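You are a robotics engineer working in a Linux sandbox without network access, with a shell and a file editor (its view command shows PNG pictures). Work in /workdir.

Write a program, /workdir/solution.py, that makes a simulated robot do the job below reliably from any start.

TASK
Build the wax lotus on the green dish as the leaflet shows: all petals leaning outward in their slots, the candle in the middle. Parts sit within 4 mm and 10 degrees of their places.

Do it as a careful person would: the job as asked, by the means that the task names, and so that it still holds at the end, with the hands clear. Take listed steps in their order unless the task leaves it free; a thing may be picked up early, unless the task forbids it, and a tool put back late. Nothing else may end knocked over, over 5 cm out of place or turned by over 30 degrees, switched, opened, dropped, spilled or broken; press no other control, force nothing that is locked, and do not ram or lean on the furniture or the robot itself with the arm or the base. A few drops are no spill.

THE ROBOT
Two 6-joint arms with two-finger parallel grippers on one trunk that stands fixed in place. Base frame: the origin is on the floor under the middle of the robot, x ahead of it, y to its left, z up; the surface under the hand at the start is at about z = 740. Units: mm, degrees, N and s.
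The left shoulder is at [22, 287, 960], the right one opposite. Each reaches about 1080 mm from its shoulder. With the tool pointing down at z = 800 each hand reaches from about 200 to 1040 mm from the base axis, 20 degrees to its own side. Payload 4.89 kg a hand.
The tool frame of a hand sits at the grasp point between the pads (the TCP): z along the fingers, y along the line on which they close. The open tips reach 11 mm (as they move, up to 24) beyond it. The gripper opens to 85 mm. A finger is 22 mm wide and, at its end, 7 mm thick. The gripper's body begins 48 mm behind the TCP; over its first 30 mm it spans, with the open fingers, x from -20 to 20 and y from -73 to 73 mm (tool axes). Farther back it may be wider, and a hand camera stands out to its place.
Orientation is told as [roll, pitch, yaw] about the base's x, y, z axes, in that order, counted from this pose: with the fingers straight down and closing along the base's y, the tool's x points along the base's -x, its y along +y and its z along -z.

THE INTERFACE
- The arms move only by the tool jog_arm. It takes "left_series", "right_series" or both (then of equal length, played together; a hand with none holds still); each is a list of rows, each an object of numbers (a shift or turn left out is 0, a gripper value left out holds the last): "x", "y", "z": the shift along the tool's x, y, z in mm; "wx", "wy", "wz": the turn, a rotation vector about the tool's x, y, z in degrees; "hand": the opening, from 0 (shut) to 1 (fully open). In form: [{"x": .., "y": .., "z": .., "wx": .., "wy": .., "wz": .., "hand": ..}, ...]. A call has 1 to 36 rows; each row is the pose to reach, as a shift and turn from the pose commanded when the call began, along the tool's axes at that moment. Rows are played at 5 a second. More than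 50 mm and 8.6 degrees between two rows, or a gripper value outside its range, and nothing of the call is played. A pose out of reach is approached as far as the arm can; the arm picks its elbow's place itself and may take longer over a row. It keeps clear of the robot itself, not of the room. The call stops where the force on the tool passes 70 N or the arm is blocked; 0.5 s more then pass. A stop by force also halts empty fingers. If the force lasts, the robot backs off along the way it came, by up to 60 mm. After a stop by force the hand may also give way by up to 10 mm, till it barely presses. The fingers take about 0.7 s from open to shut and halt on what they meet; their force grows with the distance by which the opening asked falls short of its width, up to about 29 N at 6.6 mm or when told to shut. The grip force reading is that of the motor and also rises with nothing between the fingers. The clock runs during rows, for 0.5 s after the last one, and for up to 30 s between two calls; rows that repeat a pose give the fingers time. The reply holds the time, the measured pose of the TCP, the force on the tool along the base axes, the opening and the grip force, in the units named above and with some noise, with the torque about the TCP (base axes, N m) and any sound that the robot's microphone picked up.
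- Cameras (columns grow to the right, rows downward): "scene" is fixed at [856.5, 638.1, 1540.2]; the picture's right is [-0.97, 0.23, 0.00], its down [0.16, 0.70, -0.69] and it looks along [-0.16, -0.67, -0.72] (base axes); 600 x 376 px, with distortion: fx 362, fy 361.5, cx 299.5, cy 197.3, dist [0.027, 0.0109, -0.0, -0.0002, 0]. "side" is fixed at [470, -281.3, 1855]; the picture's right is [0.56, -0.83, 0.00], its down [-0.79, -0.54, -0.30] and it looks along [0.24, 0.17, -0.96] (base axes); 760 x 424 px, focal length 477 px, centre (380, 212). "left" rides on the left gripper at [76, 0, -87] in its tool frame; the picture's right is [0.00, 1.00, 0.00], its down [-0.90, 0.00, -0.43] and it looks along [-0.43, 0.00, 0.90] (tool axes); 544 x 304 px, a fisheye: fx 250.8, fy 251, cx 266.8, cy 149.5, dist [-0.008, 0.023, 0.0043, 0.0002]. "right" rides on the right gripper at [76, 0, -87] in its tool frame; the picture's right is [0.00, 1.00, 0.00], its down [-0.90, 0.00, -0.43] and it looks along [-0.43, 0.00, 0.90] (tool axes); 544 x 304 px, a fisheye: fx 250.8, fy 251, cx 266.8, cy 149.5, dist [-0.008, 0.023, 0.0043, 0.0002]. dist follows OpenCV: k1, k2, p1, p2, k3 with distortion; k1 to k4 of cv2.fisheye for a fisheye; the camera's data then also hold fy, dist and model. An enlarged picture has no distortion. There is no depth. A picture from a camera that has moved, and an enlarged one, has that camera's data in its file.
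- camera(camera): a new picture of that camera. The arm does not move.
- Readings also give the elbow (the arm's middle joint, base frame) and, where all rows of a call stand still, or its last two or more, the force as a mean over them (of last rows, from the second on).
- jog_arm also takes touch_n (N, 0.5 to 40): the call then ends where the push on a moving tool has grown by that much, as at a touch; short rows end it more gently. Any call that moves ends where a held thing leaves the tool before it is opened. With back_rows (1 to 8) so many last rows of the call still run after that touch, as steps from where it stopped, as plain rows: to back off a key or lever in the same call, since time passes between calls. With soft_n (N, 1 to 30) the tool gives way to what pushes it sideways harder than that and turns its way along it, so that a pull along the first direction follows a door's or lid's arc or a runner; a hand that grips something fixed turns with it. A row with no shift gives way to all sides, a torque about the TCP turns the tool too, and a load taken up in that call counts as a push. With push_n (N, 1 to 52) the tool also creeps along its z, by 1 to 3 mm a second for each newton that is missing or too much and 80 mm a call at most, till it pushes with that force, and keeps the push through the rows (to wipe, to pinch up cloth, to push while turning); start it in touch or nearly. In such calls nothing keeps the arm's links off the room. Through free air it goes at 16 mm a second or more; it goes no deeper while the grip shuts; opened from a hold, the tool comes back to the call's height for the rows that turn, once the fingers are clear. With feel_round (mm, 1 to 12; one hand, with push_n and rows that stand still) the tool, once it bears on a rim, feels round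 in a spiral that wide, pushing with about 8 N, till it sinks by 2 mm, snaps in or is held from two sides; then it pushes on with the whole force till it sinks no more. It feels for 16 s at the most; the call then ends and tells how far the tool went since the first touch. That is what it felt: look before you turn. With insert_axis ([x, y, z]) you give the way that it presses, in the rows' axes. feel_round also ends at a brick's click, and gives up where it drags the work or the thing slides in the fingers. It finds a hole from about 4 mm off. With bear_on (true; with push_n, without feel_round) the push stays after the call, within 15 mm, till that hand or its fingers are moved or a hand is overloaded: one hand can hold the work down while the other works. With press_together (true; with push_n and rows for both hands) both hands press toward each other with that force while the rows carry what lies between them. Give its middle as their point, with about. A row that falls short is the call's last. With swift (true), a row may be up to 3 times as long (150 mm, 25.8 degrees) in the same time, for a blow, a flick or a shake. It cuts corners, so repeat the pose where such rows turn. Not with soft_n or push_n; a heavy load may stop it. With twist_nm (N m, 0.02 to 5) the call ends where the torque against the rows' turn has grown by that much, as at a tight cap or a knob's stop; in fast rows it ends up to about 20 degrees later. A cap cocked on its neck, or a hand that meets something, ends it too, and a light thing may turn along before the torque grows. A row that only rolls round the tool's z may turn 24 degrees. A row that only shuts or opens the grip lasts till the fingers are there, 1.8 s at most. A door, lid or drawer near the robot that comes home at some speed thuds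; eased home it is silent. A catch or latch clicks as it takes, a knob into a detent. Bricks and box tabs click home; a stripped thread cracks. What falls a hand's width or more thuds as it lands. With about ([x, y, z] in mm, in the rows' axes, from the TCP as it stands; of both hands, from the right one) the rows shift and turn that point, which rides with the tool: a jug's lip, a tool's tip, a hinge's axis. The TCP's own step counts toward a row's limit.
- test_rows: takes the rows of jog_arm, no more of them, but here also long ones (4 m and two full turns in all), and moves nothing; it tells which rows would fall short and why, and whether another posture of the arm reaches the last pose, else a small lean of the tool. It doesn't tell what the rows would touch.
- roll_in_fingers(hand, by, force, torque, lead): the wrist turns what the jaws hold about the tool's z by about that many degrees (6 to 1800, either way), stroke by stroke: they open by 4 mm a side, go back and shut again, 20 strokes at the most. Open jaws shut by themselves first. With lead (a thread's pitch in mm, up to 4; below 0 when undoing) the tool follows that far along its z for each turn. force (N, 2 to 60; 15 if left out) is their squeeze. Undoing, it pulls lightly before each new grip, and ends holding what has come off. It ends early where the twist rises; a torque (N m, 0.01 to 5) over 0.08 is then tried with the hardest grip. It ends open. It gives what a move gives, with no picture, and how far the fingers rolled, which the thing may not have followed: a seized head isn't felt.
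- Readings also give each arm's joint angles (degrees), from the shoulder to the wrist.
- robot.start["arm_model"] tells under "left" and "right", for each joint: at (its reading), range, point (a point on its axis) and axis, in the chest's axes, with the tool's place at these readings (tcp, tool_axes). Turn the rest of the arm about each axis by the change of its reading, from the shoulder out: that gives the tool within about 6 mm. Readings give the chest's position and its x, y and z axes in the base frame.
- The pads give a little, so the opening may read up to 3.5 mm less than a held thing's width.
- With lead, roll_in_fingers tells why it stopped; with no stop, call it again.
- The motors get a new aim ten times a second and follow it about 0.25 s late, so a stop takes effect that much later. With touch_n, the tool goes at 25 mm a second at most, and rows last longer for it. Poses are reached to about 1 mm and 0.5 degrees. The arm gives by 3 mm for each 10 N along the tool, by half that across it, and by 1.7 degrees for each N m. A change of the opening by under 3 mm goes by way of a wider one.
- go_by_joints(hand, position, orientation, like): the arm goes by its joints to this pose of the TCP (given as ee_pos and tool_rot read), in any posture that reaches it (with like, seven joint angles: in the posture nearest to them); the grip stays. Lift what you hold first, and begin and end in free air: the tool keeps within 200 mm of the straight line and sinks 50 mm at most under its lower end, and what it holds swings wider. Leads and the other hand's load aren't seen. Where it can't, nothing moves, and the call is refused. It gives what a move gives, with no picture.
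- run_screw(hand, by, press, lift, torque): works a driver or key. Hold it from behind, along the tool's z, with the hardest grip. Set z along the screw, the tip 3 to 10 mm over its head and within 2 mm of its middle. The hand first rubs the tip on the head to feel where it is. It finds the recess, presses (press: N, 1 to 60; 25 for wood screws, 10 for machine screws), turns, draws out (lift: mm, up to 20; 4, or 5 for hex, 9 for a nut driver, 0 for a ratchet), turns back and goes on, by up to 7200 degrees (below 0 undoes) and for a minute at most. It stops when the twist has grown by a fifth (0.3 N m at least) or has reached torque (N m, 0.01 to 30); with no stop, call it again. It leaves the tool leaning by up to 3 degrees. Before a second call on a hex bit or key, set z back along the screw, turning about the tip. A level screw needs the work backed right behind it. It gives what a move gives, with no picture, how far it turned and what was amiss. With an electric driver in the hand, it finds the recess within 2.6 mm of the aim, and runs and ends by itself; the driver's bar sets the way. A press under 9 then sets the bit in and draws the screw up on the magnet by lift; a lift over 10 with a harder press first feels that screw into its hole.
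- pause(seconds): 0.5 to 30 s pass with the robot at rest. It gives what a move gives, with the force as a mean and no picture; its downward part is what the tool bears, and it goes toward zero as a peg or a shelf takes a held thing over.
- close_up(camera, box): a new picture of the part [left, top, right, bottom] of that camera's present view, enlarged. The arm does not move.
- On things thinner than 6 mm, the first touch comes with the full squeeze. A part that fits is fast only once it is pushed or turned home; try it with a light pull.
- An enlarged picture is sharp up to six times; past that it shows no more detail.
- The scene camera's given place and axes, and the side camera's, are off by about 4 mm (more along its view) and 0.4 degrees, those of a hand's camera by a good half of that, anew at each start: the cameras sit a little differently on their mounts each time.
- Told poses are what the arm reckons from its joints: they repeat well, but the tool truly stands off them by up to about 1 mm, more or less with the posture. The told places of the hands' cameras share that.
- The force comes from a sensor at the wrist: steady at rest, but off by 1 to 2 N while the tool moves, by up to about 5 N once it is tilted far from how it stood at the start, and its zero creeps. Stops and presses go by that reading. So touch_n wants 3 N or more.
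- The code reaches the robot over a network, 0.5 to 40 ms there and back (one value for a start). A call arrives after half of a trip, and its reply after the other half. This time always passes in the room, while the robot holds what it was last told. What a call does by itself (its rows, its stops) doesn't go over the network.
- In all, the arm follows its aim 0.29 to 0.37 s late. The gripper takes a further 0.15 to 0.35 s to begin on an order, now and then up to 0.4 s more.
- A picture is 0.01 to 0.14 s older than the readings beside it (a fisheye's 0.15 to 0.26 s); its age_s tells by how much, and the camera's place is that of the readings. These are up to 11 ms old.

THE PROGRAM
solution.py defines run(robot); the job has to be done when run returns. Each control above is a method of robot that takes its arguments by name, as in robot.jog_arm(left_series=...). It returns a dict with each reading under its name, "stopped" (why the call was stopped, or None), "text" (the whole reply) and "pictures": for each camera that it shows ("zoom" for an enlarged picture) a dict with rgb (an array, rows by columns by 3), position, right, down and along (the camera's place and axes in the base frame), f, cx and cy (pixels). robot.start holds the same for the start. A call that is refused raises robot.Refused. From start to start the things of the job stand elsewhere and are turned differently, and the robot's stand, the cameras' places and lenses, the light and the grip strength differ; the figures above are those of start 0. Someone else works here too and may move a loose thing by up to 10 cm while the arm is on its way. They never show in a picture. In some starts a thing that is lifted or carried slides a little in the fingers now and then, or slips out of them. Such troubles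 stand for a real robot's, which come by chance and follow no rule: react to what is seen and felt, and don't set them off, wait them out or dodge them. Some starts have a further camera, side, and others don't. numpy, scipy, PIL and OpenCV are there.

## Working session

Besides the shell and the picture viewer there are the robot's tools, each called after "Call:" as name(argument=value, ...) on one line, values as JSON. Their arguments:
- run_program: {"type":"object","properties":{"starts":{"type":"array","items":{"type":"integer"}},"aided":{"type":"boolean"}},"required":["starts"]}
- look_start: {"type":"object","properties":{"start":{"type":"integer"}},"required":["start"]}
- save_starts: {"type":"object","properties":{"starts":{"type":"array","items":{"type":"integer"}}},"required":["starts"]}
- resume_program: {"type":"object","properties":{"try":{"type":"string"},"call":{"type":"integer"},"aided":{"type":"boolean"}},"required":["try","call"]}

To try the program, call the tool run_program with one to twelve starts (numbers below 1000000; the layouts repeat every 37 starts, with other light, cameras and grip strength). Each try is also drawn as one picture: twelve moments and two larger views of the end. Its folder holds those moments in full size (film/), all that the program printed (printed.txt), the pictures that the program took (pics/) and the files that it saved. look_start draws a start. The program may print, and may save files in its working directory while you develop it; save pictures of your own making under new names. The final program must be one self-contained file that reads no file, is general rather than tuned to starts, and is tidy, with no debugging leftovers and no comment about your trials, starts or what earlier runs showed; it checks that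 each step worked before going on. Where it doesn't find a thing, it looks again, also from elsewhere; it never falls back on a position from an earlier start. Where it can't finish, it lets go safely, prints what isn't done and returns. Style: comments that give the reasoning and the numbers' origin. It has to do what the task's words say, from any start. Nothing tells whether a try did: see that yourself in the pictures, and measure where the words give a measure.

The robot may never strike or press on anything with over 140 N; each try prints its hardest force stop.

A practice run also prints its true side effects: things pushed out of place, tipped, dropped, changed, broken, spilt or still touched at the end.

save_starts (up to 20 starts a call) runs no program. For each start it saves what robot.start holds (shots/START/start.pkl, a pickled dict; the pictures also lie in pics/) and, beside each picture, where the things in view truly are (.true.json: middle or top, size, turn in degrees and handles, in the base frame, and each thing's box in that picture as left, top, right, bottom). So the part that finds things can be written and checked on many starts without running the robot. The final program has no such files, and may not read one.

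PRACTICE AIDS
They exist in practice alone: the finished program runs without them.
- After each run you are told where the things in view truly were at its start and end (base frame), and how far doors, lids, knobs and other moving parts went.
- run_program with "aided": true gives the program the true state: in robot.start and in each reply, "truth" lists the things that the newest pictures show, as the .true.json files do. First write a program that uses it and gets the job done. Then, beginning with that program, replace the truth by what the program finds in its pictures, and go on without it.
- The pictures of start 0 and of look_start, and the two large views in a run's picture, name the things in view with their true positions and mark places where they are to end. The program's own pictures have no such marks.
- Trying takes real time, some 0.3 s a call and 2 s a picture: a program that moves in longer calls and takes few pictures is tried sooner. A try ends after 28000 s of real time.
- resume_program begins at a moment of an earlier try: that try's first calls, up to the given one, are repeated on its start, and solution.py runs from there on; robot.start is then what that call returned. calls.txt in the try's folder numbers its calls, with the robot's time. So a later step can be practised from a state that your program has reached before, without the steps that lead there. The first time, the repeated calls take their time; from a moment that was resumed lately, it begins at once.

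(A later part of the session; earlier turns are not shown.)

```bash
cd /workdir && cat src/find.py
```

```text
# ---------------------------------------------------------------- finding things in pictures
class Thing:
    """Something on the table. colour names the test for its material; slot tells where it has been built in."""

    def __init__(self, kind, pose, shape=None):
        self.kind, self.colour, self.pose, self.shape = kind, kind, pose, shape or SHAPES[kind]
        self.views, self.quality, self.slot, self.moves = [], 1., None, 0

    def at(self, pose):
        """A copy at another pose."""
        other = copy.copy(self)
        other.pose = pose
        return other

    @property
    def middle(self):
        return self.pose(self.shape.middle)

    @property
    def cloud(self):
        return self.pose(self.shape.cloud)

    @property
    def lowest(self):
        return self.pose(self.shape.vertices)[:, 2].min()

    def on_table(self):
        """Its pose, raised if the fit has let it sink into the table."""
        return self.pose.shifted(UP * max(0, TABLE - self.lowest))

    def mask(self, view, margin_mm):
        mask = self.shape.silhouette(view.project(self.pose(self.shape.vertices)), view.size)[0]
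        return cv2.dilate(mask, np.ones((2 * round(margin_mm * view.scale(self.middle)) + 1,) * 2)) > 0

    def shown(self, view):
        """The part of it that a view shows, from 0 to 1."""
        return view.shows(self.pose(self.shape.few)).mean()


def part_score(step, inside, outside):
    """A part's outline: a step in colour above the grain, its material inside and preferably none outside."""
    return np.sqrt(np.maximum(np.linalg.norm(step, axis=-1) - 0.03, 0)) * (0.15 + inside) * (1.1 - outside)


def outline_edges(view, thing, pose, reach_mm, pace_mm):
    """The shown outline points of a thing, where each was found in the picture, the normals, the scores."""
    scale = view.scale(pose(thing.shape.middle))
    points, normals = thing.shape.outline(view.project(pose(thing.shape.vertices)), pace_mm * scale)
    shown = view.shows(pose(points), 3)
    points, normals = points[shown], normals[shown]
    pixels = view.project(pose(points))
    if not len(points):
        return points, pixels, normals, np.zeros(0)
    offsets, scores = find_edges(view, thing.colour, pixels, normals, max(1.5, reach_mm * scale), part_score)
    return points, pixels + normals * offsets[:, None], normals, scores


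def fit(thing, views, reaches, spread=(8, 8, 8, 20, 20, 20), axes=np.eye(3), pivot=None, pace=3.):
    """A copy of the thing, moved until its outline lies on the edges in the views.

    spread tells how far it may be off, in mm along and degrees about the axes, which meet in the pivot.
    Three more values tell how far the last view may be off, if the other arm took it."""
    frame = Pose(axes, thing.middle if pivot is None else pivot)
    spread, local = np.array(spread, float), frame.inv() @ thing.pose

    def moved(x):
        if len(x) > 6:
            views[-1].pose = views[-1].mounted.shifted(x[6:])
        return frame @ Pose(turn(x[3:6]), x[:3]) @ local

    def misses(x):
        pose = moved(x)
        return np.concatenate([((view.project(pose(points[ok])) - pixels[ok]) * normals[ok]).sum(1) / view.scale(frame.p)
                               for view, (points, pixels, normals, scores) in zip(views, edges) for ok in [scores > 0.03]])

    x = 0 * spread
    for reach in reaches:
        edges = [outline_edges(view, thing, moved(x), reach, pace / view.scale(frame.p) ** 0.7) for view in views]
        x = solve(misses, spread, reach / 2, x)
    fitted = thing.at(moved(x))
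    fitted.views, fitted.quality = views, agreement(fitted, views)
    return fitted


def agreement(thing, views):
    """From 0 to 1: how much of the shown outline lies on edges, and how much of the inside has the right colour."""
    rim, face = [np.zeros(1)], [np.zeros(1)]
    for view in views:
        points, pixels, _, scores = outline_edges(view, thing, thing.pose, 2., 2.)
        off = np.linalg.norm(view.project(thing.pose(points)) - pixels, axis=1)
        rim.append(ramp(scores, 0.02, 0.1) / (1 + (off / (0.6 + 0.5 * view.scale(thing.middle))) ** 4))
        few = thing.pose(thing.shape.few)
        colour = view.sample(cv2.dilate(view.share(thing.colour), np.ones((3, 3))), view.project(few)[None])[0]
        face.append(colour[view.shows(few)])
    return np.concatenate(rim).mean() * math.sqrt(np.concatenate(face).mean())


# The way up, in a part's own frame, when it is left to itself: a petal lies on its tab's end and its tip.
RESTING = {'red': rot_x(42.4) @ UP, 'pink': rot_x(62) @ UP, 'white': rot_x(79.5) @ UP, 'candle': UP}


def guesses(kind, view, blob, distance, count):
    """Poses of a part that could explain a blob (a mask) which lies this far from the camera, best first.

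    The picture is resampled square to the blob's ray, 1.5 mm a cell. A pose scores for each bit of outline
    on the colour's border, and loses for outline off it and for inside points off the colour."""
    shape, ray = SHAPES[kind], unit(view.rays(np.argwhere(blob).mean(0)[::-1]))
    across = unit(cross(view.pose.R[:, 1], ray))
    frame = Pose(np.c_[across, cross(ray, across), ray], view.pose.p + ray * distance)
    grid = frame(plan_grid((0, 0), 135, 135, 1.5, 0))
    pixels = view.project(grid)
    colour = np.uint8(view.sample(view.share(kind), pixels) > 0.5)
    shown = view.shows(grid)
    depth = 1.5 * sum(cv2.distanceTransform(m, cv2.DIST_L2, 3) for m in (colour, 1 - colour))
    layers = np.float32([np.exp(-((depth - 1.4) / 2.5) ** 2) - np.where(colour, 0.3, 0.5), np.where(colour, 0.1, -0.8)])
    layers[:, ~shown] = 0
    spots = np.argwhere(cv2.dilate(view.sample(np.uint8(blob), pixels), np.ones((3, 3)))[40:-40:2, 40:-40:2]) * 2
    if not len(spots):
        return []
    turns, stencils = shape.stencils
    scores = stencils @ np.stack([layers[:, v:v + 81, u:u + 81].ravel() for v, u in spots], 1)
    ups = np.array(turns).transpose(0, 2, 1) @ frame.R[2]
    resting = np.nonzero(ups @ RESTING[kind] > 0.95)[0]             # the usual lie always gets its turn
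    poses = []
    for k in [*resting[np.argsort(-scores.max(1)[resting])[:6]], *np.argsort(-scores.max(1))[:600]]:
        R, middle = frame.R @ turns[k], grid[tuple(spots[scores[k].argmax()] + 40)]
        if all(np.linalg.norm(middle - other(shape.middle)) > 12 or np.trace(R.T @ other.R) < 2.7 for other in poses):
            poses.append(Pose(R, middle - R @ shape.middle))        # a trace of 2.7 is a turn of 32 degrees
            if len(poses) == count:
                break
    return poses


def seat(kind, pose, view, views):
    """Slide a guess along its ray, to the height over the table at which the views see most of its colour."""
    shape = SHAPES[kind]
    few, ray = pose(shape.few), unit(pose(shape.middle) - view.pose.p)
    heights = np.arange(0, 76, 3.)
    shifts = (TABLE + heights - pose(shape.vertices)[:, 2].min())[:, None] / ray[2] * ray
    colour = sum(other.sample(other.share(kind), other.project(few + shifts[:, None])).mean(1) for other in views)
    return pose.shifted(shifts[np.argmax(colour - heights / 1000)])


def best_views(thing, views, count=3):
    """A few views that show a thing well and from different sides; the newest are preferred."""
    ray = lambda view: unit(thing.middle - view.pose.p)
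    rated = {view: thing.shown(view) - ray(view)[2] + min(view.scale(thing.middle), 3) / 6
             for view in views if thing.shown(view) > 0.55 and ray(view)[2] < -0.45}
    chosen = []
    while rated and len(chosen) < count:
        chosen.append(max(rated, key=lambda v: rated[v] + min([40] + [angle(ray(v), ray(c)) for c in chosen]) / 50))
        del rated[chosen[-1]]
    return chosen


def likelihood(thing):
    """A fit's quality, with a bonus for the usual lie and a charge for sinking into the table."""
    usual = thing.pose.R[2] @ RESTING[thing.kind] > 0.97
    return thing.quality + 0.07 * usual - 0.03 * max(0, TABLE - 1.5 - thing.lowest)


def settled(thing):
    """A part in its usual lie on the bare table has only its place and its heading free; so fitted, it is more exact."""
    up = thing.pose.R @ RESTING[thing.kind]
    if angle(up, UP) > 9 or abs(thing.lowest - TABLE) > 3.5:
        return thing
    pivot = Pose(p=thing.middle)
    flat = thing.at(pivot @ Pose(turn(unit(cross(up, UP) + 1e-9) * angle(up, UP))) @ pivot.inv() @ thing.pose)
    flat = fit(flat.at(flat.pose.shifted(UP * (TABLE - flat.lowest))), thing.views, (2.5, 1.5, 1), (5, 5, 0.3, 0.01, 0.01, 3))
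    return flat if flat.quality > thing.quality - 0.05 else thing


def right_way_up(candle):
    """The candle's ends look alike but for the 10 mm of wick, which shows as fine detail beyond one of them."""
    def wick(thing):
        points = thing.pose(plan_grid((0, 0), 2, 2, 1, 0).reshape(-1, 1, 3) + UP * (CANDLE_HEIGHT + np.c_[5:10]))
        total = 0.
        for view in thing.views:
            bright, scale = view.colours()[..., 1], view.scale(thing.middle)
            total += view.sample(abs(blur(bright, 0.4 * scale) - blur(bright, 1.5 * scale)), view.project(points)).mean()
        return total

    ways = candle, candle.at(candle.pose @ Pose(rot_x(180), UP * CANDLE_HEIGHT))
    return max(ways, key=wick if abs(candle.pose.R[2, 2]) < 0.5 else lambda way: way.pose.R[2, 2])


def identify(kind, view, blob, views):
    """The part that explains a blob best in all views, or None."""
    distance = np.linalg.norm(view.lift(np.argwhere(blob).mean(0)[::-1], TABLE + 15) - view.pose.p)
    trials = []
    for pose in guesses(kind, view, blob, distance, 12):
        thing = Thing(kind, seat(kind, pose, view, views))
        chosen = trials[0].views if trials and np.linalg.norm(trials[0].middle - thing.middle) < 25 else \
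            best_views(thing, views)
        if chosen:
            trials.append(fit(thing, chosen, (5, 3.5, 2), pace=4.))
    trials = [fit(t, t.views, (2.5, 1.5, 1)) for t in sorted(trials, key=likelihood)[-3:]]
    best = max((t for t in trials if t.lowest > TABLE - 5), key=likelihood, default=None)
    return best and settled(right_way_up(best) if kind == 'candle' else best)


def mosaic(views, image, grid):
    """The median, on a grid of points, of image(view) over the views that show each point."""
    stack = [np.where(view.shows(grid, 4), view.sample(image(view), view.project(grid)), np.inf) for view in views]
    stack = np.sort(stack, 0)
    middle = np.take_along_axis(stack, np.maximum(np.isfinite(stack).sum(0) - 1, 0)[None] // 2, 0)[0]
    return np.float32(np.where(np.isfinite(middle), middle, 0))


def find_rectangle(plan, grid, size, yaws, open_end=False):
    """Where a filled rectangle stands out most on a plan: its score from 0 to 1, and its pose on the table.

    With open_end, what lies beyond its far side does not count."""
    pace = grid[0, 1, 0] - grid[0, 0, 0]
    half = math.ceil((math.hypot(*size) / 2 + 15) / pace)
    padded = cv2.copyMakeBorder(plan, *[half] * 4, cv2.BORDER_CONSTANT)
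    best = (0., None)
    for yaw in yaws:
        local = plan_grid((0, 0), half * pace, half * pace, pace, 0) @ rot_z(yaw)
        out = (abs(local[..., :2]) - np.array(size) / 2).max(-1)
        inner, outer = (-20 < out) & (out < 0), (0 < out) & (out < 12) & ~(open_end & (local[..., 0] > size[0] / 2))
        pattern = np.float32(inner / inner.sum() - outer / outer.sum())
        _, score, _, (u, v) = cv2.minMaxLoc(cv2.matchTemplate(padded, pattern, cv2.TM_CCORR))
        if score > best[0]:
            best = (score, Pose(rot_z(yaw), [*grid[v, u, :2], TABLE]))
    return best


# The racks that the petals came in: the board's size, and the x and y of its slotted posts.
RACKS = (((249, 198), (-99.5, -4.5, 90.5), (-75, 0, 75)), ((129, 192), (-40, 40), (-72, 0, 72)),
         ((50, 272), (0,), (-111.2, -55.6, 0, 55.6, 111.2)))
BOARD, POST = 12., 24.
LEVEL = (5, 5, 0.01, 0.01, 0.01, 3)                     # the spread of a thing that stands flat on the table


def find_racks(views, grid):
    wood, racks = mosaic(views, lambda view: view.share('wood'), grid), []
    for (length, width), xs, ys in RACKS:
        score, pose = find_rectangle(wood, grid, (length, width), range(-90, 90, 2))
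        if score > 0.45:
            board = block(length / 2, width / 2, 0, BOARD, 0.8)
            rack = Thing('wood', pose, Shape(30., board))
            rack = fit(rack, [view for view in views if rack.shown(view) > 0.3], (5, 3, 1.5), LEVEL, pace=5.)
            posts = [block(5.6, 9.5, BOARD, POST, pose=Pose(p=[x, y, 0])) for x in xs for y in ys]
            racks.append(Thing('wood', rack.pose, Shape(3.5, board, *posts)))
            wood[(abs(rack.pose.inv()(grid)[..., :2]) < [length / 2 + 5, width / 2 + 5]).all(-1)] = 0
    return racks


def find_leaflet(views, grid):
    """The leaflet is a card of 422 by 315 mm that leans back by 26 degrees; seen from above, it hides a wedge."""
    paper = lambda view: sum(view.share(kind) for kind in ('white', 'red', 'pink', 'green')).clip(0, 1)
    score, pose = find_rectangle(mosaic(views, paper, grid), grid, (60, 422), range(-30, 31), open_end=True)
    if score < 0.25:
        return None
    wedge = hull([[x - 32, y, z] for y in (-213, 213) for x, z in ((0, 0), (138, 284), (145, 284), (145, 0))])
    return Thing('paper', pose, Shape(8., wedge))


def leaflet_screen(leaflet):
    return leaflet.pose @ Pose(rot_y(26), [-30, 0, 0]), (np.array([[0, 0, 160.]]), np.array([[3, 216, 163.]]))


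def find_borders(views, grid):
    """The table's four borders (near, far, right, left): each is the first long dark or tinted line from its middle.

    The foot of a wall shows as a dark line too, so all but the near one are kept off like walls."""
    bright = mosaic(views, lambda view: view.colours()[..., 1] * (1 - view.share('wood')), grid)
    borders = []
    for axis, least in ((0, 300), (1, 450)):
        places = grid[0, :, 0] if axis == 0 else grid[:, 0, 1]
        lines = bright if axis == 0 else bright.T
        lines = lines[len(lines) // 8:-len(lines) // 8]
        for way in (-1, 1):
            drop = np.median(np.roll(lines, 3 * way, 1) - lines, 0)
            off = way * (places - places.mean())
            found = (off > least) & (drop > 0.1)
            borders.append(places.mean() + way * off[found].min(initial=off.max()))
    return borders


def inside(borders, points):
    """How far points lie inside the table's borders."""
    x, y = points[..., 0], points[..., 1]
    return np.minimum.reduce([x - borders[0], borders[1] - x, y - borders[2], borders[3] - y])


COUNTS = {'red': 8, 'pink': 6, 'white': 5, 'candle': 1}
GOOD = 0.55                                             # a right fit rates 0.65 to 0.95, a wrong one below 0.5


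def blobs(kind, view, things, borders):
    """Patches of a part's colour on the table that no known thing explains, as masks; whole ones first."""
    scale = view.scale(view.lift(view.centre, TABLE))
    mask = view.share(kind) > 0.5
    for thing in things:
        if thing.kind in (kind, 'paper') or (thing.kind, kind) == ('red', 'pink'):
            mask &= ~thing.mask(view, 6 if thing.kind == 'paper' else 2.5)
    size = max(2, round(2.5 * scale))
    count, labels = cv2.connectedComponents(cv2.morphologyEx(np.uint8(mask), cv2.MORPH_OPEN, np.ones((size, size))))
    found = []
    for k in np.nonzero(np.bincount(labels.ravel())[1:] > 60 * scale ** 2)[0] + 1:
        points = view.lift(np.argwhere(labels == k)[::7, ::-1], TABLE + 15)
        middle, shown = points.mean(0), view.shows(points, 4).mean()
        area = 7 * len(points) * shown / view.scale(middle) ** 2
        if area > 170 and inside(borders, middle) > 28:
            whole = view.shows(middle + (points - middle) * 1.25, 4).mean()
            found.append((whole - unit(middle - view.pose.p)[2] / 2, middle, labels == k))
    return found


def discover(views, things, borders):
    """Add the parts that the views show to things. Returns the places of patches that stayed unexplained."""
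    puzzles = []
    for kind in COUNTS:
        tried = []
        while True:
            fresh = lambda view, middle: not any(view is v and np.linalg.norm(middle - m) < 8 for v, m in tried) and \
                sum(np.linalg.norm(middle - m) < 20 for _, m in tried) < 3
            queue = sorted(((*blob, view) for view in views for blob in blobs(kind, view, things, borders)
                            if fresh(view, blob[1])), key=lambda blob: -blob[0])
            done = []
            for _, middle, blob, view in queue:
                if all(np.linalg.norm(middle - other) > 75 for other in done):
                    thing = identify(kind, view, blob, views)
                    if thing and thing.quality > GOOD and not any(overlap(thing, other) for other in things):
                        things.append(thing.at(thing.on_table()))
                    else:
                        tried.append((view, middle))
                    done.append(middle)
            if not done:
                break
        puzzles += [(kind, middle) for view in views for _, middle, _ in blobs(kind, view, things, borders)]
    return puzzles


def overlap(a, b):
    """Whether two fits claim the same part."""
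    if a.kind != b.kind or np.linalg.norm(a.middle - b.middle) > 60:
        return False
    return (cKDTree(b.cloud).query(a.pose(a.shape.few))[0] < 3).mean() > 0.5
```

```bash
cd /workdir && cat src/plan.py
```

```text
# ---------------------------------------------------------------- grasps, and the room that they need
FLIP = Pose(rot_z(180))                                 # the same grasp with the camera on the other side
SINK = {'red': 11.4, 'pink': 11.4, 'white': 11.4, 'candle': 18.3}    # how deep a part goes into its slot
MAX_TILT = 58.                                          # beyond that the hand camera nears the table
CRUISE = TABLE + 115                                    # clears the standing candle and the flower, both 97 mm high
HOVER = 120.                                            # from this far back the camera sees past the fingers
PUSH = 50.                                              # that much of a push makes room for a finger
SETTING = ('edges', 'tip', 'top')                       # the grasps that leave the tab free
NEVER = math.inf


class Grasp:
    """The tool's pose in a part's frame, the part's width there, and a cost that grows with the risk.

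    play is the gap between each open finger and the part; settled is the pose once the pads have squared it."""

    def __init__(self, kind, name, pose, width, play, cost=0., settled=None):
        self.kind, self.name, self.pose, self.width, self.play, self.cost = kind, name, pose, width, play, cost
        self.settled, self.opening = settled or pose, round(width + 2 * play)
        self.release = round(width + (4.4 if name == 'edges' else 8))      # there is little room in the flower

    def both_ways(self):
        return self, Grasp(self.kind, self.name, self.pose @ FLIP, self.width, self.play, self.cost, self.settled @ FLIP)

    def fits(self):
        """Whether the fingers meet the part only where they are meant to. A cupped blade fills no flat gap."""
        width = self.opening - 3 if self.name in ('tip', 'side') else self.width + 1
        cloud = SHAPES[self.kind].cloud
        return min(box_gap(self.settled.inv()(cloud), *hand_boxes(width)),
                   box_gap(self.pose.inv()(cloud), *hand_boxes(self.opening - 1))) > -0.1


def fan(kind, name, spot, closing, first, angles, width, plays, cost, depths, offsets=(0,), slants=(0,)):
    """Grasps on one spot. The tool comes along `first`, turned about the closing line by each angle;
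    the spot lies `depth` behind the finger tips and `offset` off the pads' middle."""
    closing = unit(closing)
    for a, depth, offset, slant in itertools.product(angles, depths, offsets, slants):
        z = turn(closing * a) @ unit(first)
        R = np.c_[cross(closing, z), closing, z]
        pose, settled = (Pose(axes, spot - axes @ [offset, 0, tip_reach(width) - depth]) for axes in (R @ rot_x(slant), R))
        hold = min(depth, 11 - abs(offset))             # the spot's distance from the pad's border
        risk = max(0, 7 - hold) ** 2 / 12 + abs(offset) / 40 + abs(slant) * width / 300
        for play in plays:
            yield Grasp(kind, name, pose, width, play, cost + risk + max(0, 3.5 - play) / 2, settled)


@functools.lru_cache(maxsize=None)
def grasps_of(kind):
    X, Y, around = np.eye(3)[0], np.eye(3)[1], range(-180, 180, 10)
    if kind == 'candle':
        return [grasp for bearing in range(0, 360, 15) for grasp in
                fan(kind, 'top', UP * (CANDLE_HEIGHT - 12), rot_z(bearing) @ X, -UP, range(0, 91, 15), 22., (7, 3), 0, (8,))]
    width, length = 2 * BLADES[kind][0], BLADES[kind][1]
    rim, collar = blade_surface(kind, 0.5, 1.)[0] * [0, 1, 1], 16.5 * UP
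    spine, normal = blade_surface(kind, 1 - 9 / length, 0.)
    # Across a cupped blade the pads stand some 5 mm apart.
    # A white petal's edges lie only 7 mm over the table, and it rolls out from under a finger that stands higher.
    depths, slants = ((6.2, 8), (0,)) if kind == 'white' else ((3.5, 5.5, 8), (0, -7, 7))
    found = [*fan(kind, 'edges', rim, X, -UP, around, width, (4.5, 2), 0, depths, (-6, 0, 6), slants),
             *fan(kind, 'collar', collar, X, -UP, around, 15., (3.5, 1.5), 0.3, (2.5, 4.5, 7), (-7.5, -4, 0, 4, 7.5), (0, -9, 9, -20, 20)),
             *fan(kind, 'flat', collar - 2 * UP, Y, UP, range(-120, 121, 15), 6.8, (4.5, 2), 1, (4, 7), (-6, 0, 6)),
             *fan(kind, 'tip', spine + normal, normal, cross(X, normal), range(-30, 31, 15), 5., (9,), 0.5, (9,))]
    # From the tab's end to the tip is 68 to 82 mm, which the fingers just span.
    tip = blade_surface(kind, 1., 0.)[0]
    span = np.ptp(SHAPES[kind].vertices @ unit(tip))
    middle = tip / 2 + unit(tip) * (np.linalg.norm(tip) - span) / 2 + 0.5 * RESTING[kind]
    found += fan(kind, 'ends', middle, tip, cross(tip, X), around, span, (min(4.5, 42.5 - span / 2),), 1, (1.6, 2.2, 5), (-5, 0, 5))
    for side in (1, -1):
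        (edge, inner), normal = blade_surface(kind, 0.5, np.array([side, side * (1 - 20 / width)]))
        closing = cross(inner - edge, cross(X, normal[0]))
        found += fan(kind, 'side', (edge + inner) / 2, closing, inner - edge, range(-45, 46, 15), 3.5, (6,), 2, (5,))
    return found


@functools.lru_cache(maxsize=None)
def hand_wires(opening, shut):
    """Points along the edges of the fingers' boxes."""
    steps = np.linspace(-1, 1, 9)
    cube = np.array([np.roll([a, b, t], k) for k in range(3) for a in (-1, 1) for b in (-1, 1) for t in steps])
    middles, halves = hand_boxes(opening, shut)
    return (middles[:10, None] + halves[:10, None] * cube).reshape(-1, 3)


def gap_between(a, b):
    """The least gap between the fingers of two hands that hold one part by these grasps."""
    return min(box_gap((v.settled.inv() @ u.settled)(hand_wires(u.opening, u.width)), *hand_boxes(v.opening, v.width))
               for u, v in ((a, b), (b, a)))


def tightness(gap, enough):
    """A cost for a narrow gap: none from `enough` on, 3 at a touch."""
    return 3 * max(0., 1 - gap / enough) ** 2


def tilt_of(pose):
    return math.degrees(math.acos(max(-1., min(1., -pose.R[2, 2]))))


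def finger_tips(pose, opening, shut=None):
    """The height of the fingers' lowest point."""
    middles, halves = (boxes[:8] for boxes in hand_boxes(opening, shut))
    return (middles @ pose.R[2] - halves @ abs(pose.R[2])).min() + pose.p[2]


def dish_shape():
    posts = [block(*SLOT_OUT, -12, 0, pose=slot) for kind in RINGS for slot in slots_of(kind)]
    tiers = [lathe((DISH_RADIUS, 0), (DISH_RADIUS, 11.5), (60, 13)), lathe((47, 0), (47, 21)), lathe((32, 0), (32, 29)),
             lathe((SOCKET_OUT, 0), (SOCKET_OUT, SOCKET_TOP))]
    return Shape(2.5, *tiers, *posts)


def mouths_of(kind, dish):
    """The slots for a kind of part, in the base frame."""
    return [dish @ mouth for mouth in (slots_of(kind) if kind in RINGS else [Pose(p=UP * SOCKET_TOP)])]


def seated(kind, mouth):
    """A part's pose in its slot. The slot's play lets a petal lean outward by 5 degrees."""
    return mouth @ (Pose(rot_x(-5), [0, -0.5, 0]) if kind in RINGS else Pose()).shifted(-SINK[kind] * UP)


def in_place(part, pose):
    """Whether a part stands at a pose, within the task's 4 mm and 10 degrees less a margin. A candle may be spun."""
    off, turned = part.pose.gap(pose)
    return off < 3.5 and (turned if part.kind in RINGS else angle(part.pose.R[:, 2], pose.R[:, 2])) < 9


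class Room:
    """The table, the walls and the given things, for measuring the free space around a hand or an arm."""

    def __init__(self, things, borders):
        self.points = np.concatenate([thing.cloud for thing in things] + [np.zeros((1, 3))])
        self.tree, self.coarse = (cKDTree(points, balanced_tree=False) for points in (self.points, self.points[::7]))
        self.borders = borders

    def finger_gap(self, pose, opening, shut=None):
        gap = min(10., 8 * (finger_tips(pose, opening, shut) - TABLE))    # a touch on the table does no harm
        if gap > 0:
            middles, halves = (boxes[:8] for boxes in hand_boxes(opening, shut))
            span = (abs(middles) + halves).max(0) + 6
            near = self.points[self.tree.query_ball_point(pose([0, 0, -6]), math.hypot(span[1], 32), return_sorted=False)]
            near = (near - pose.p) @ pose.R
            gap = min(gap, box_gap(near[(abs(near) < span).all(1)], middles, halves))
        return gap

    def hand_gap(self, pose, opening):
        """The gap around the gripper's body, by its boxes; they fit more closely than its balls."""
        middles, halves = (boxes[8:] for boxes in hand_boxes(opening))
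        near = self.coarse.data[self.coarse.query_ball_point(pose([0, 0, -100]), 125, return_sorted=False)]
        lowest = (middles @ pose.R[2] - halves @ abs(pose.R[2])).min() + pose.p[2]
        return min(lowest - TABLE, box_gap((near - pose.p) @ pose.R, middles, halves) - 1)

    def body_gap(self, balls, first=0):
        """The gap from balls to the walls and, for those from `first` on, to the table and the things."""
        x, y, z, r = balls.T
        # The neighbour's table on the left holds only low things, so the arm may reach over it a little.
        walls = np.minimum.reduce([self.borders[1] - x, y - self.borders[2], self.borders[3] + 130 - y]) - r
        things = np.minimum(z[first:] - TABLE, self.coarse.query(balls[first:, :3], distance_upper_bound=95)[0] - 1)
        return min(walls.min(), (things - r[first:]).min())

    def part_gap(self, points):
        return min(self.tree.query(points, distance_upper_bound=40)[0].min(), 40)

    def covers(self, part):
        """Whether something stands in the way of lifting a part straight up."""
        return self.part_gap((part.cloud[::3] + UP * np.arange(8, 70, 4)[:, None, None]).reshape(-1, 3)) < 1.3


# ---------------------------------------------------------------- choosing how to move a part
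class Planner:
    """Rates the ways to pick one part up, to pass it to the other hand and to set it into a free slot."""

    def __init__(self, job, part, more=()):
        self.job, self.part, self.kind = job, part, part.kind
        others = [thing for thing in job.things if thing is not part] + list(more)
        self.room = Room(others, job.borders)
        self.parked = {hand: hand.other.balls(hand.other.home) for hand in job.hands}
        self.slots, self.slot_costs, self.crowdings = [], {}, {}
        for index, mouth in job.free_slots(self.kind):
            shape = part.at(seated(self.kind, mouth)).cloud
            loose = Room([thing for thing in job.loose() if thing is not part], job.borders).part_gap(shape)
            spins = range(0, 360, 90) if self.kind == 'candle' else (0,)
            self.slots += [(2 * tightness(loose, 30), index, spin, mouth) for spin in spins if loose > 2]

    def stance(self, hand, opening, *poses, other=None):
        """The cost of the arm's standing at the first pose and passing the others, with the other arm at home or as given."""
        gap = 99.
        for pose in (poses[0], *map(hand.eased, poses[1:])):
            balls = arm_balls(hand, pose, opening)
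            if balls is None:
                return NEVER
            apart = ball_gap(balls, self.parked[hand]) - 15 if other is None else ball_gap(balls, other)
            around = self.room.body_gap(balls)
            if around < 15:
                around = min(self.room.body_gap(balls, len(hand_balls(opening))), self.room.hand_gap(pose, opening))
            gap = min(gap, around, apart)
        return tightness(gap, 15) if gap > 0 else NEVER

    def crowding(self, grasp):
        """What it costs that the fingers have little room at this grasp, or that a like one has failed."""
        if grasp not in self.crowdings:
            pose, cost = self.part.pose @ grasp.pose, NEVER
            gap = self.room.finger_gap(pose, grasp.opening, grasp.width)
            if gap > 0.3 and min(self.room.finger_gap(pose.shifted(UP * h), grasp.width) for h in (15, 35)) > 0 and grasp.fits:
                cost = tightness(gap, 5) + 2 * sum(np.linalg.norm(pose.p - other.p) < 10 and pose.R[:, 2] @ other.R[:, 2] > 0.94
                                                   for other in self.job.failed)
            self.crowdings[grasp] = cost
        return self.crowdings[grasp]

    def picks(self, hands, names=None):
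        """The ways to pick the part up, as (least cost of this and all later ones, cost, hand, grasp)."""
        grasps = grasps_of(self.kind)
        tilts = np.degrees(np.arccos(np.clip([-self.part.pose.R[2] @ grasp.pose.R[:, 2] for grasp in grasps], -1, 1)))
        queue = sorted((grasp.cost + (tilt / 35) ** 2, k, False) for k, (grasp, tilt) in enumerate(zip(grasps, tilts))
                       if tilt < MAX_TILT and (names is None or grasp.name in names))
        while queue and queue[0][0] < 10:
            bound, k, rated = heapq.heappop(queue)
            if not rated:
                heapq.heappush(queue, (bound + self.crowding(grasps[k]), k, True))
                continue
            for hand, way in itertools.product(hands, grasps[k].both_ways):
                pose = self.part.pose @ way.pose
                stance = self.stance(hand, way.opening, pose, pose.backed(HOVER), pose.shifted(UP * (CRUISE - TABLE)))
                if stance < NEVER:
                    yield bound, bound + stance + abs(hand.roll(pose) - hand.roll(hand.aim)) / 500, hand, way

    def best_pick(self, hands):
        best = (NEVER, None, None)
        for bound, *option in self.picks(hands):
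            if bound > best[0]:
                break
            best = min(best, tuple(option), key=lambda option: option[0])
        return best

    def best_slot(self, hand, grasp):
        """For a part held so: the least cost of setting it in, with the slot's index and the part's spin in it."""
        if (hand, grasp) not in self.slot_costs:
            best, tilt = (NEVER, None, None), tilt_of(grasp.settled)
            # The camera sees a petal's tab only from its inner side, or from 24 degrees or more beside it.
            eye = grasp.settled(CAMERA.p)
            blind = eye[1] > 0 if grasp.name == 'edges' else 2 * (abs(eye[0]) < 0.43 * eye[2]) * (self.kind in RINGS)
            for cost, index, spin, mouth in self.slots if tilt < MAX_TILT and grasp.name in SETTING else ():
                cost += (tilt / 35) ** 2 + 2 * blind
                pose = mouth @ Pose(rot_z(spin), -SINK[self.kind] * UP) @ grasp.settled
                if cost < best[0]:
                    # The neighbours have play in their slots, so an opening finger may push them a little.
                    gap = min(self.room.finger_gap(pose, grasp.release, grasp.width) + 1.5,
                              *(self.room.finger_gap(pose.shifted(UP * h), grasp.width) for h in (8, 20)))
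                    cost += tightness(gap, 4) if gap > -0.3 else NEVER
                if cost < best[0]:
                    cost += self.stance(hand, grasp.release, pose, pose.backed(70), pose.shifted(UP * 100))
                    best = min(best, (cost, index, spin), key=lambda option: option[0])
            self.slot_costs[hand, grasp] = best
        return self.slot_costs[hand, grasp]

    def meeting_cost(self, giver, held, grasp, pose):
        """The cost of passing the part, which is at this pose, from the giver's grasp to the other hand's."""
        give, take = pose @ held.settled, pose @ grasp.pose
        giving, taking = arm_balls(giver, give, held.opening), arm_balls(giver.other, take, grasp.opening)
        if giving is None or taking is None or ball_gap(giving, taking) < 0:
            return NEVER
        return self.stance(giver, held.opening, give, give.backed(90), other=taking) / 2 + \
            self.stance(giver.other, grasp.opening, take, take.backed(HOVER), other=giving) / 2

    def best_meeting(self, giver, held):
        """The best hand-over of a part held so: its cost, the other hand's grasp and the part's pose.

        The two tools form a V over the table in front of the dish, each leaning to its own side."""
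        options = []
        for grasp in grasps_of(self.kind):
            between = angle(grasp.pose.R[:, 2], held.settled.R[:, 2])
            if grasp.name in ('edges', 'tip') and grasp.cost < 0.6 and tilt_of(grasp.pose) < 45 and 60 < between < 150 \
                    and grasp.fits and (gap := gap_between(held, grasp)) > 3:
                cost = grasp.cost + ((between - 100) / 35) ** 2 + tightness(gap - 2, 6)
                options += [(cost + self.best_slot(giver.other, way)[0], way) for way in grasp.both_ways]
        best, place = (NEVER, None, None), self.job.dish.pose.p + [-200, 0, 165]
        # The two hands' bodies stand the same way to each other however the part is turned.
        body = lambda grasp: np.c_[grasp.settled(hand_balls(grasp.opening)[:, :3]), hand_balls(grasp.opening)[:, 3]]
        options = [(cost, grasp) for cost, grasp in options if ball_gap(body(held), body(grasp)) > 1]
        for cost, grasp in sorted(options, key=lambda option: option[0])[:5]:
            a, b = held.settled.R[:, 2], grasp.pose.R[:, 2]
            across, up = unit(a - b) * giver.sign, -unit(a + b)
            for leaning in LEANINGS:
                extra = np.linalg.norm(leaning) / 50
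                if cost + extra >= best[0]:
                    break
                R = turn(leaning) @ np.array([cross(across, up), across, up])
                pose = Pose(R, place - R @ self.part.shape.middle)
                best = min(best, (cost + extra + self.meeting_cost(giver, held, grasp, pose), grasp, pose),
                           key=lambda option: option[0])
        return best

    def best_plan(self, hands):
        """The best pick from which the part gets into a slot: (cost, hand, grasp). A hand-over costs 2.5 more."""
        best = (NEVER, None, None)
        for bound, cost, hand, grasp in self.picks(hands, SETTING):
            if bound > best[0]:
                break
            best = min(best, (cost + self.best_slot(hand, grasp)[0], hand, grasp), key=lambda option: option[0])
        for bound, cost, hand, grasp in itertools.islice(self.picks(hands), 40 * (self.kind in RINGS)):
            if bound + 3.5 > best[0]:
                break
            if cost + 3.5 < best[0]:
                best = min(best, (cost + 2.5 + self.best_meeting(hand, grasp)[0], hand, grasp), key=lambda option: option[0])
        return best

    def best_push(self, hands):
        """For a part that the fingers cannot get around: a hand, a pose of its shut fingers
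        beside the part, and the shift with which they push it into the open."""
        cloud, middle, options = self.part.cloud, self.part.middle, []
        for bearing in range(0, 360, 15):
            way, across = rot_z(bearing).T[:2]
            blocked = sum(tightness(self.room.part_gap(cloud + way * PUSH * share), 25) for share in (0.15, 0.3, 0.6, 1))
            blocked += 5 * (inside(self.job.borders, cloud + way * PUSH).min() < 50)
            for rise, aside in itertools.product((0.6, 4, 8, 13), (0, -8, 8, -16, 16)):
                height = max(TABLE, self.part.lowest) + rise
                met = cloud[(abs((cloud - middle) @ across - aside) < 4) & (cloud[:, 2] > height + 2)]
                if len(met):
                    options.append((blocked + abs(aside) / 10 + rise / 8, np.r_[met[np.argmin(met @ way), :2], height], way))
        best = (NEVER, None, None, None)
        for cost, point, way in sorted(options, key=lambda option: option[0]):
            for yaw in range(0, 180, 30) if cost < best[0] else ():
                ready = lambda back: Pose(rot_z(yaw) @ DOWN, point - way * back).backed(tip_reach(0))
                back = next((back for back in range(9, 30, 2) if box_gap(ready(back).inv()(cloud), *hand_boxes(0)) > 2.5), 0)
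                gap = back and min(self.room.finger_gap(ready(at), 0) for at in range(back, -int(PUSH), -8))
                for hand, flip in itertools.product(hands, (Pose(), FLIP)) if gap > 0.5 else ():
                    pose, shift = hand.eased(ready(back) @ flip, point - way * back), way * (PUSH + back - 10)
                    stance = self.stance(hand, 0, pose, pose.shifted(shift), pose.backed(HOVER))
                    total = cost + tightness(gap, 5) + stance + abs(hand.roll(pose) - hand.roll(hand.aim)) / 300
                    best = min(best, (total, hand, pose, shift), key=lambda option: option[0])
        return best[1:]

    def best_spot(self, hand, held):
        """The tool pose that lays the part down on a free patch of the table, as nearly in its usual lie as may be."""
        job, rest = self.job, held.settled.R.T @ RESTING[self.kind]
        # The tool leans about its closing line only, so that no finger gets under the part.
        lean = math.degrees(math.atan2(rest[0], -rest[2])) if abs(rest[1]) < 0.8 else 0
        lay = rot_y(np.clip(lean, -45, 45) if abs(lean) < 125 else 0)
        spots = plan_grid(job.dish.pose.p - [80, 0, 0], 240, 480, 30, TABLE).reshape(-1, 3)
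        free = cKDTree(self.room.points[::5, :2]).query(spots[:, :2])[0]
        free = np.minimum.reduce([free, inside(job.borders, spots), np.linalg.norm(spots - job.dish.pose.p, axis=1) - 130])
        costs = np.linalg.norm(spots - hand.aim.p, axis=1) / 300 + np.maximum(0, 110 - free) / 15
        best = (NEVER, None)
        for k, yaw in itertools.product(np.argsort(costs)[:25], range(0, 360, 45)):
            part = self.part.at(Pose(rot_z(yaw) @ DOWN @ lay) @ held.settled.inv())
            pose = part.pose @ held.settled
            low = min(part.lowest, finger_tips(pose, held.opening, held.width))
            pose = pose.shifted(spots[k] - [*part.middle[:2], low])
            cost = costs[k] + abs(hand.roll(pose) - hand.roll(hand.aim)) / 200
            if cost < best[0]:
                cost += self.stance(hand, held.opening, pose, pose.backed(HOVER), pose.shifted(UP * (CRUISE - TABLE)))
                best = min(best, (cost, pose), key=lambda option: option[0])
        return best[1]


# Turns of the V that the two tools form at a hand-over, smallest first.
LEANINGS = sorted(itertools.product((0, -15, 15, -30, 30), (0, -20, 20, -40), (0, -25, 25, -50, 50)), key=np.linalg.norm)
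```

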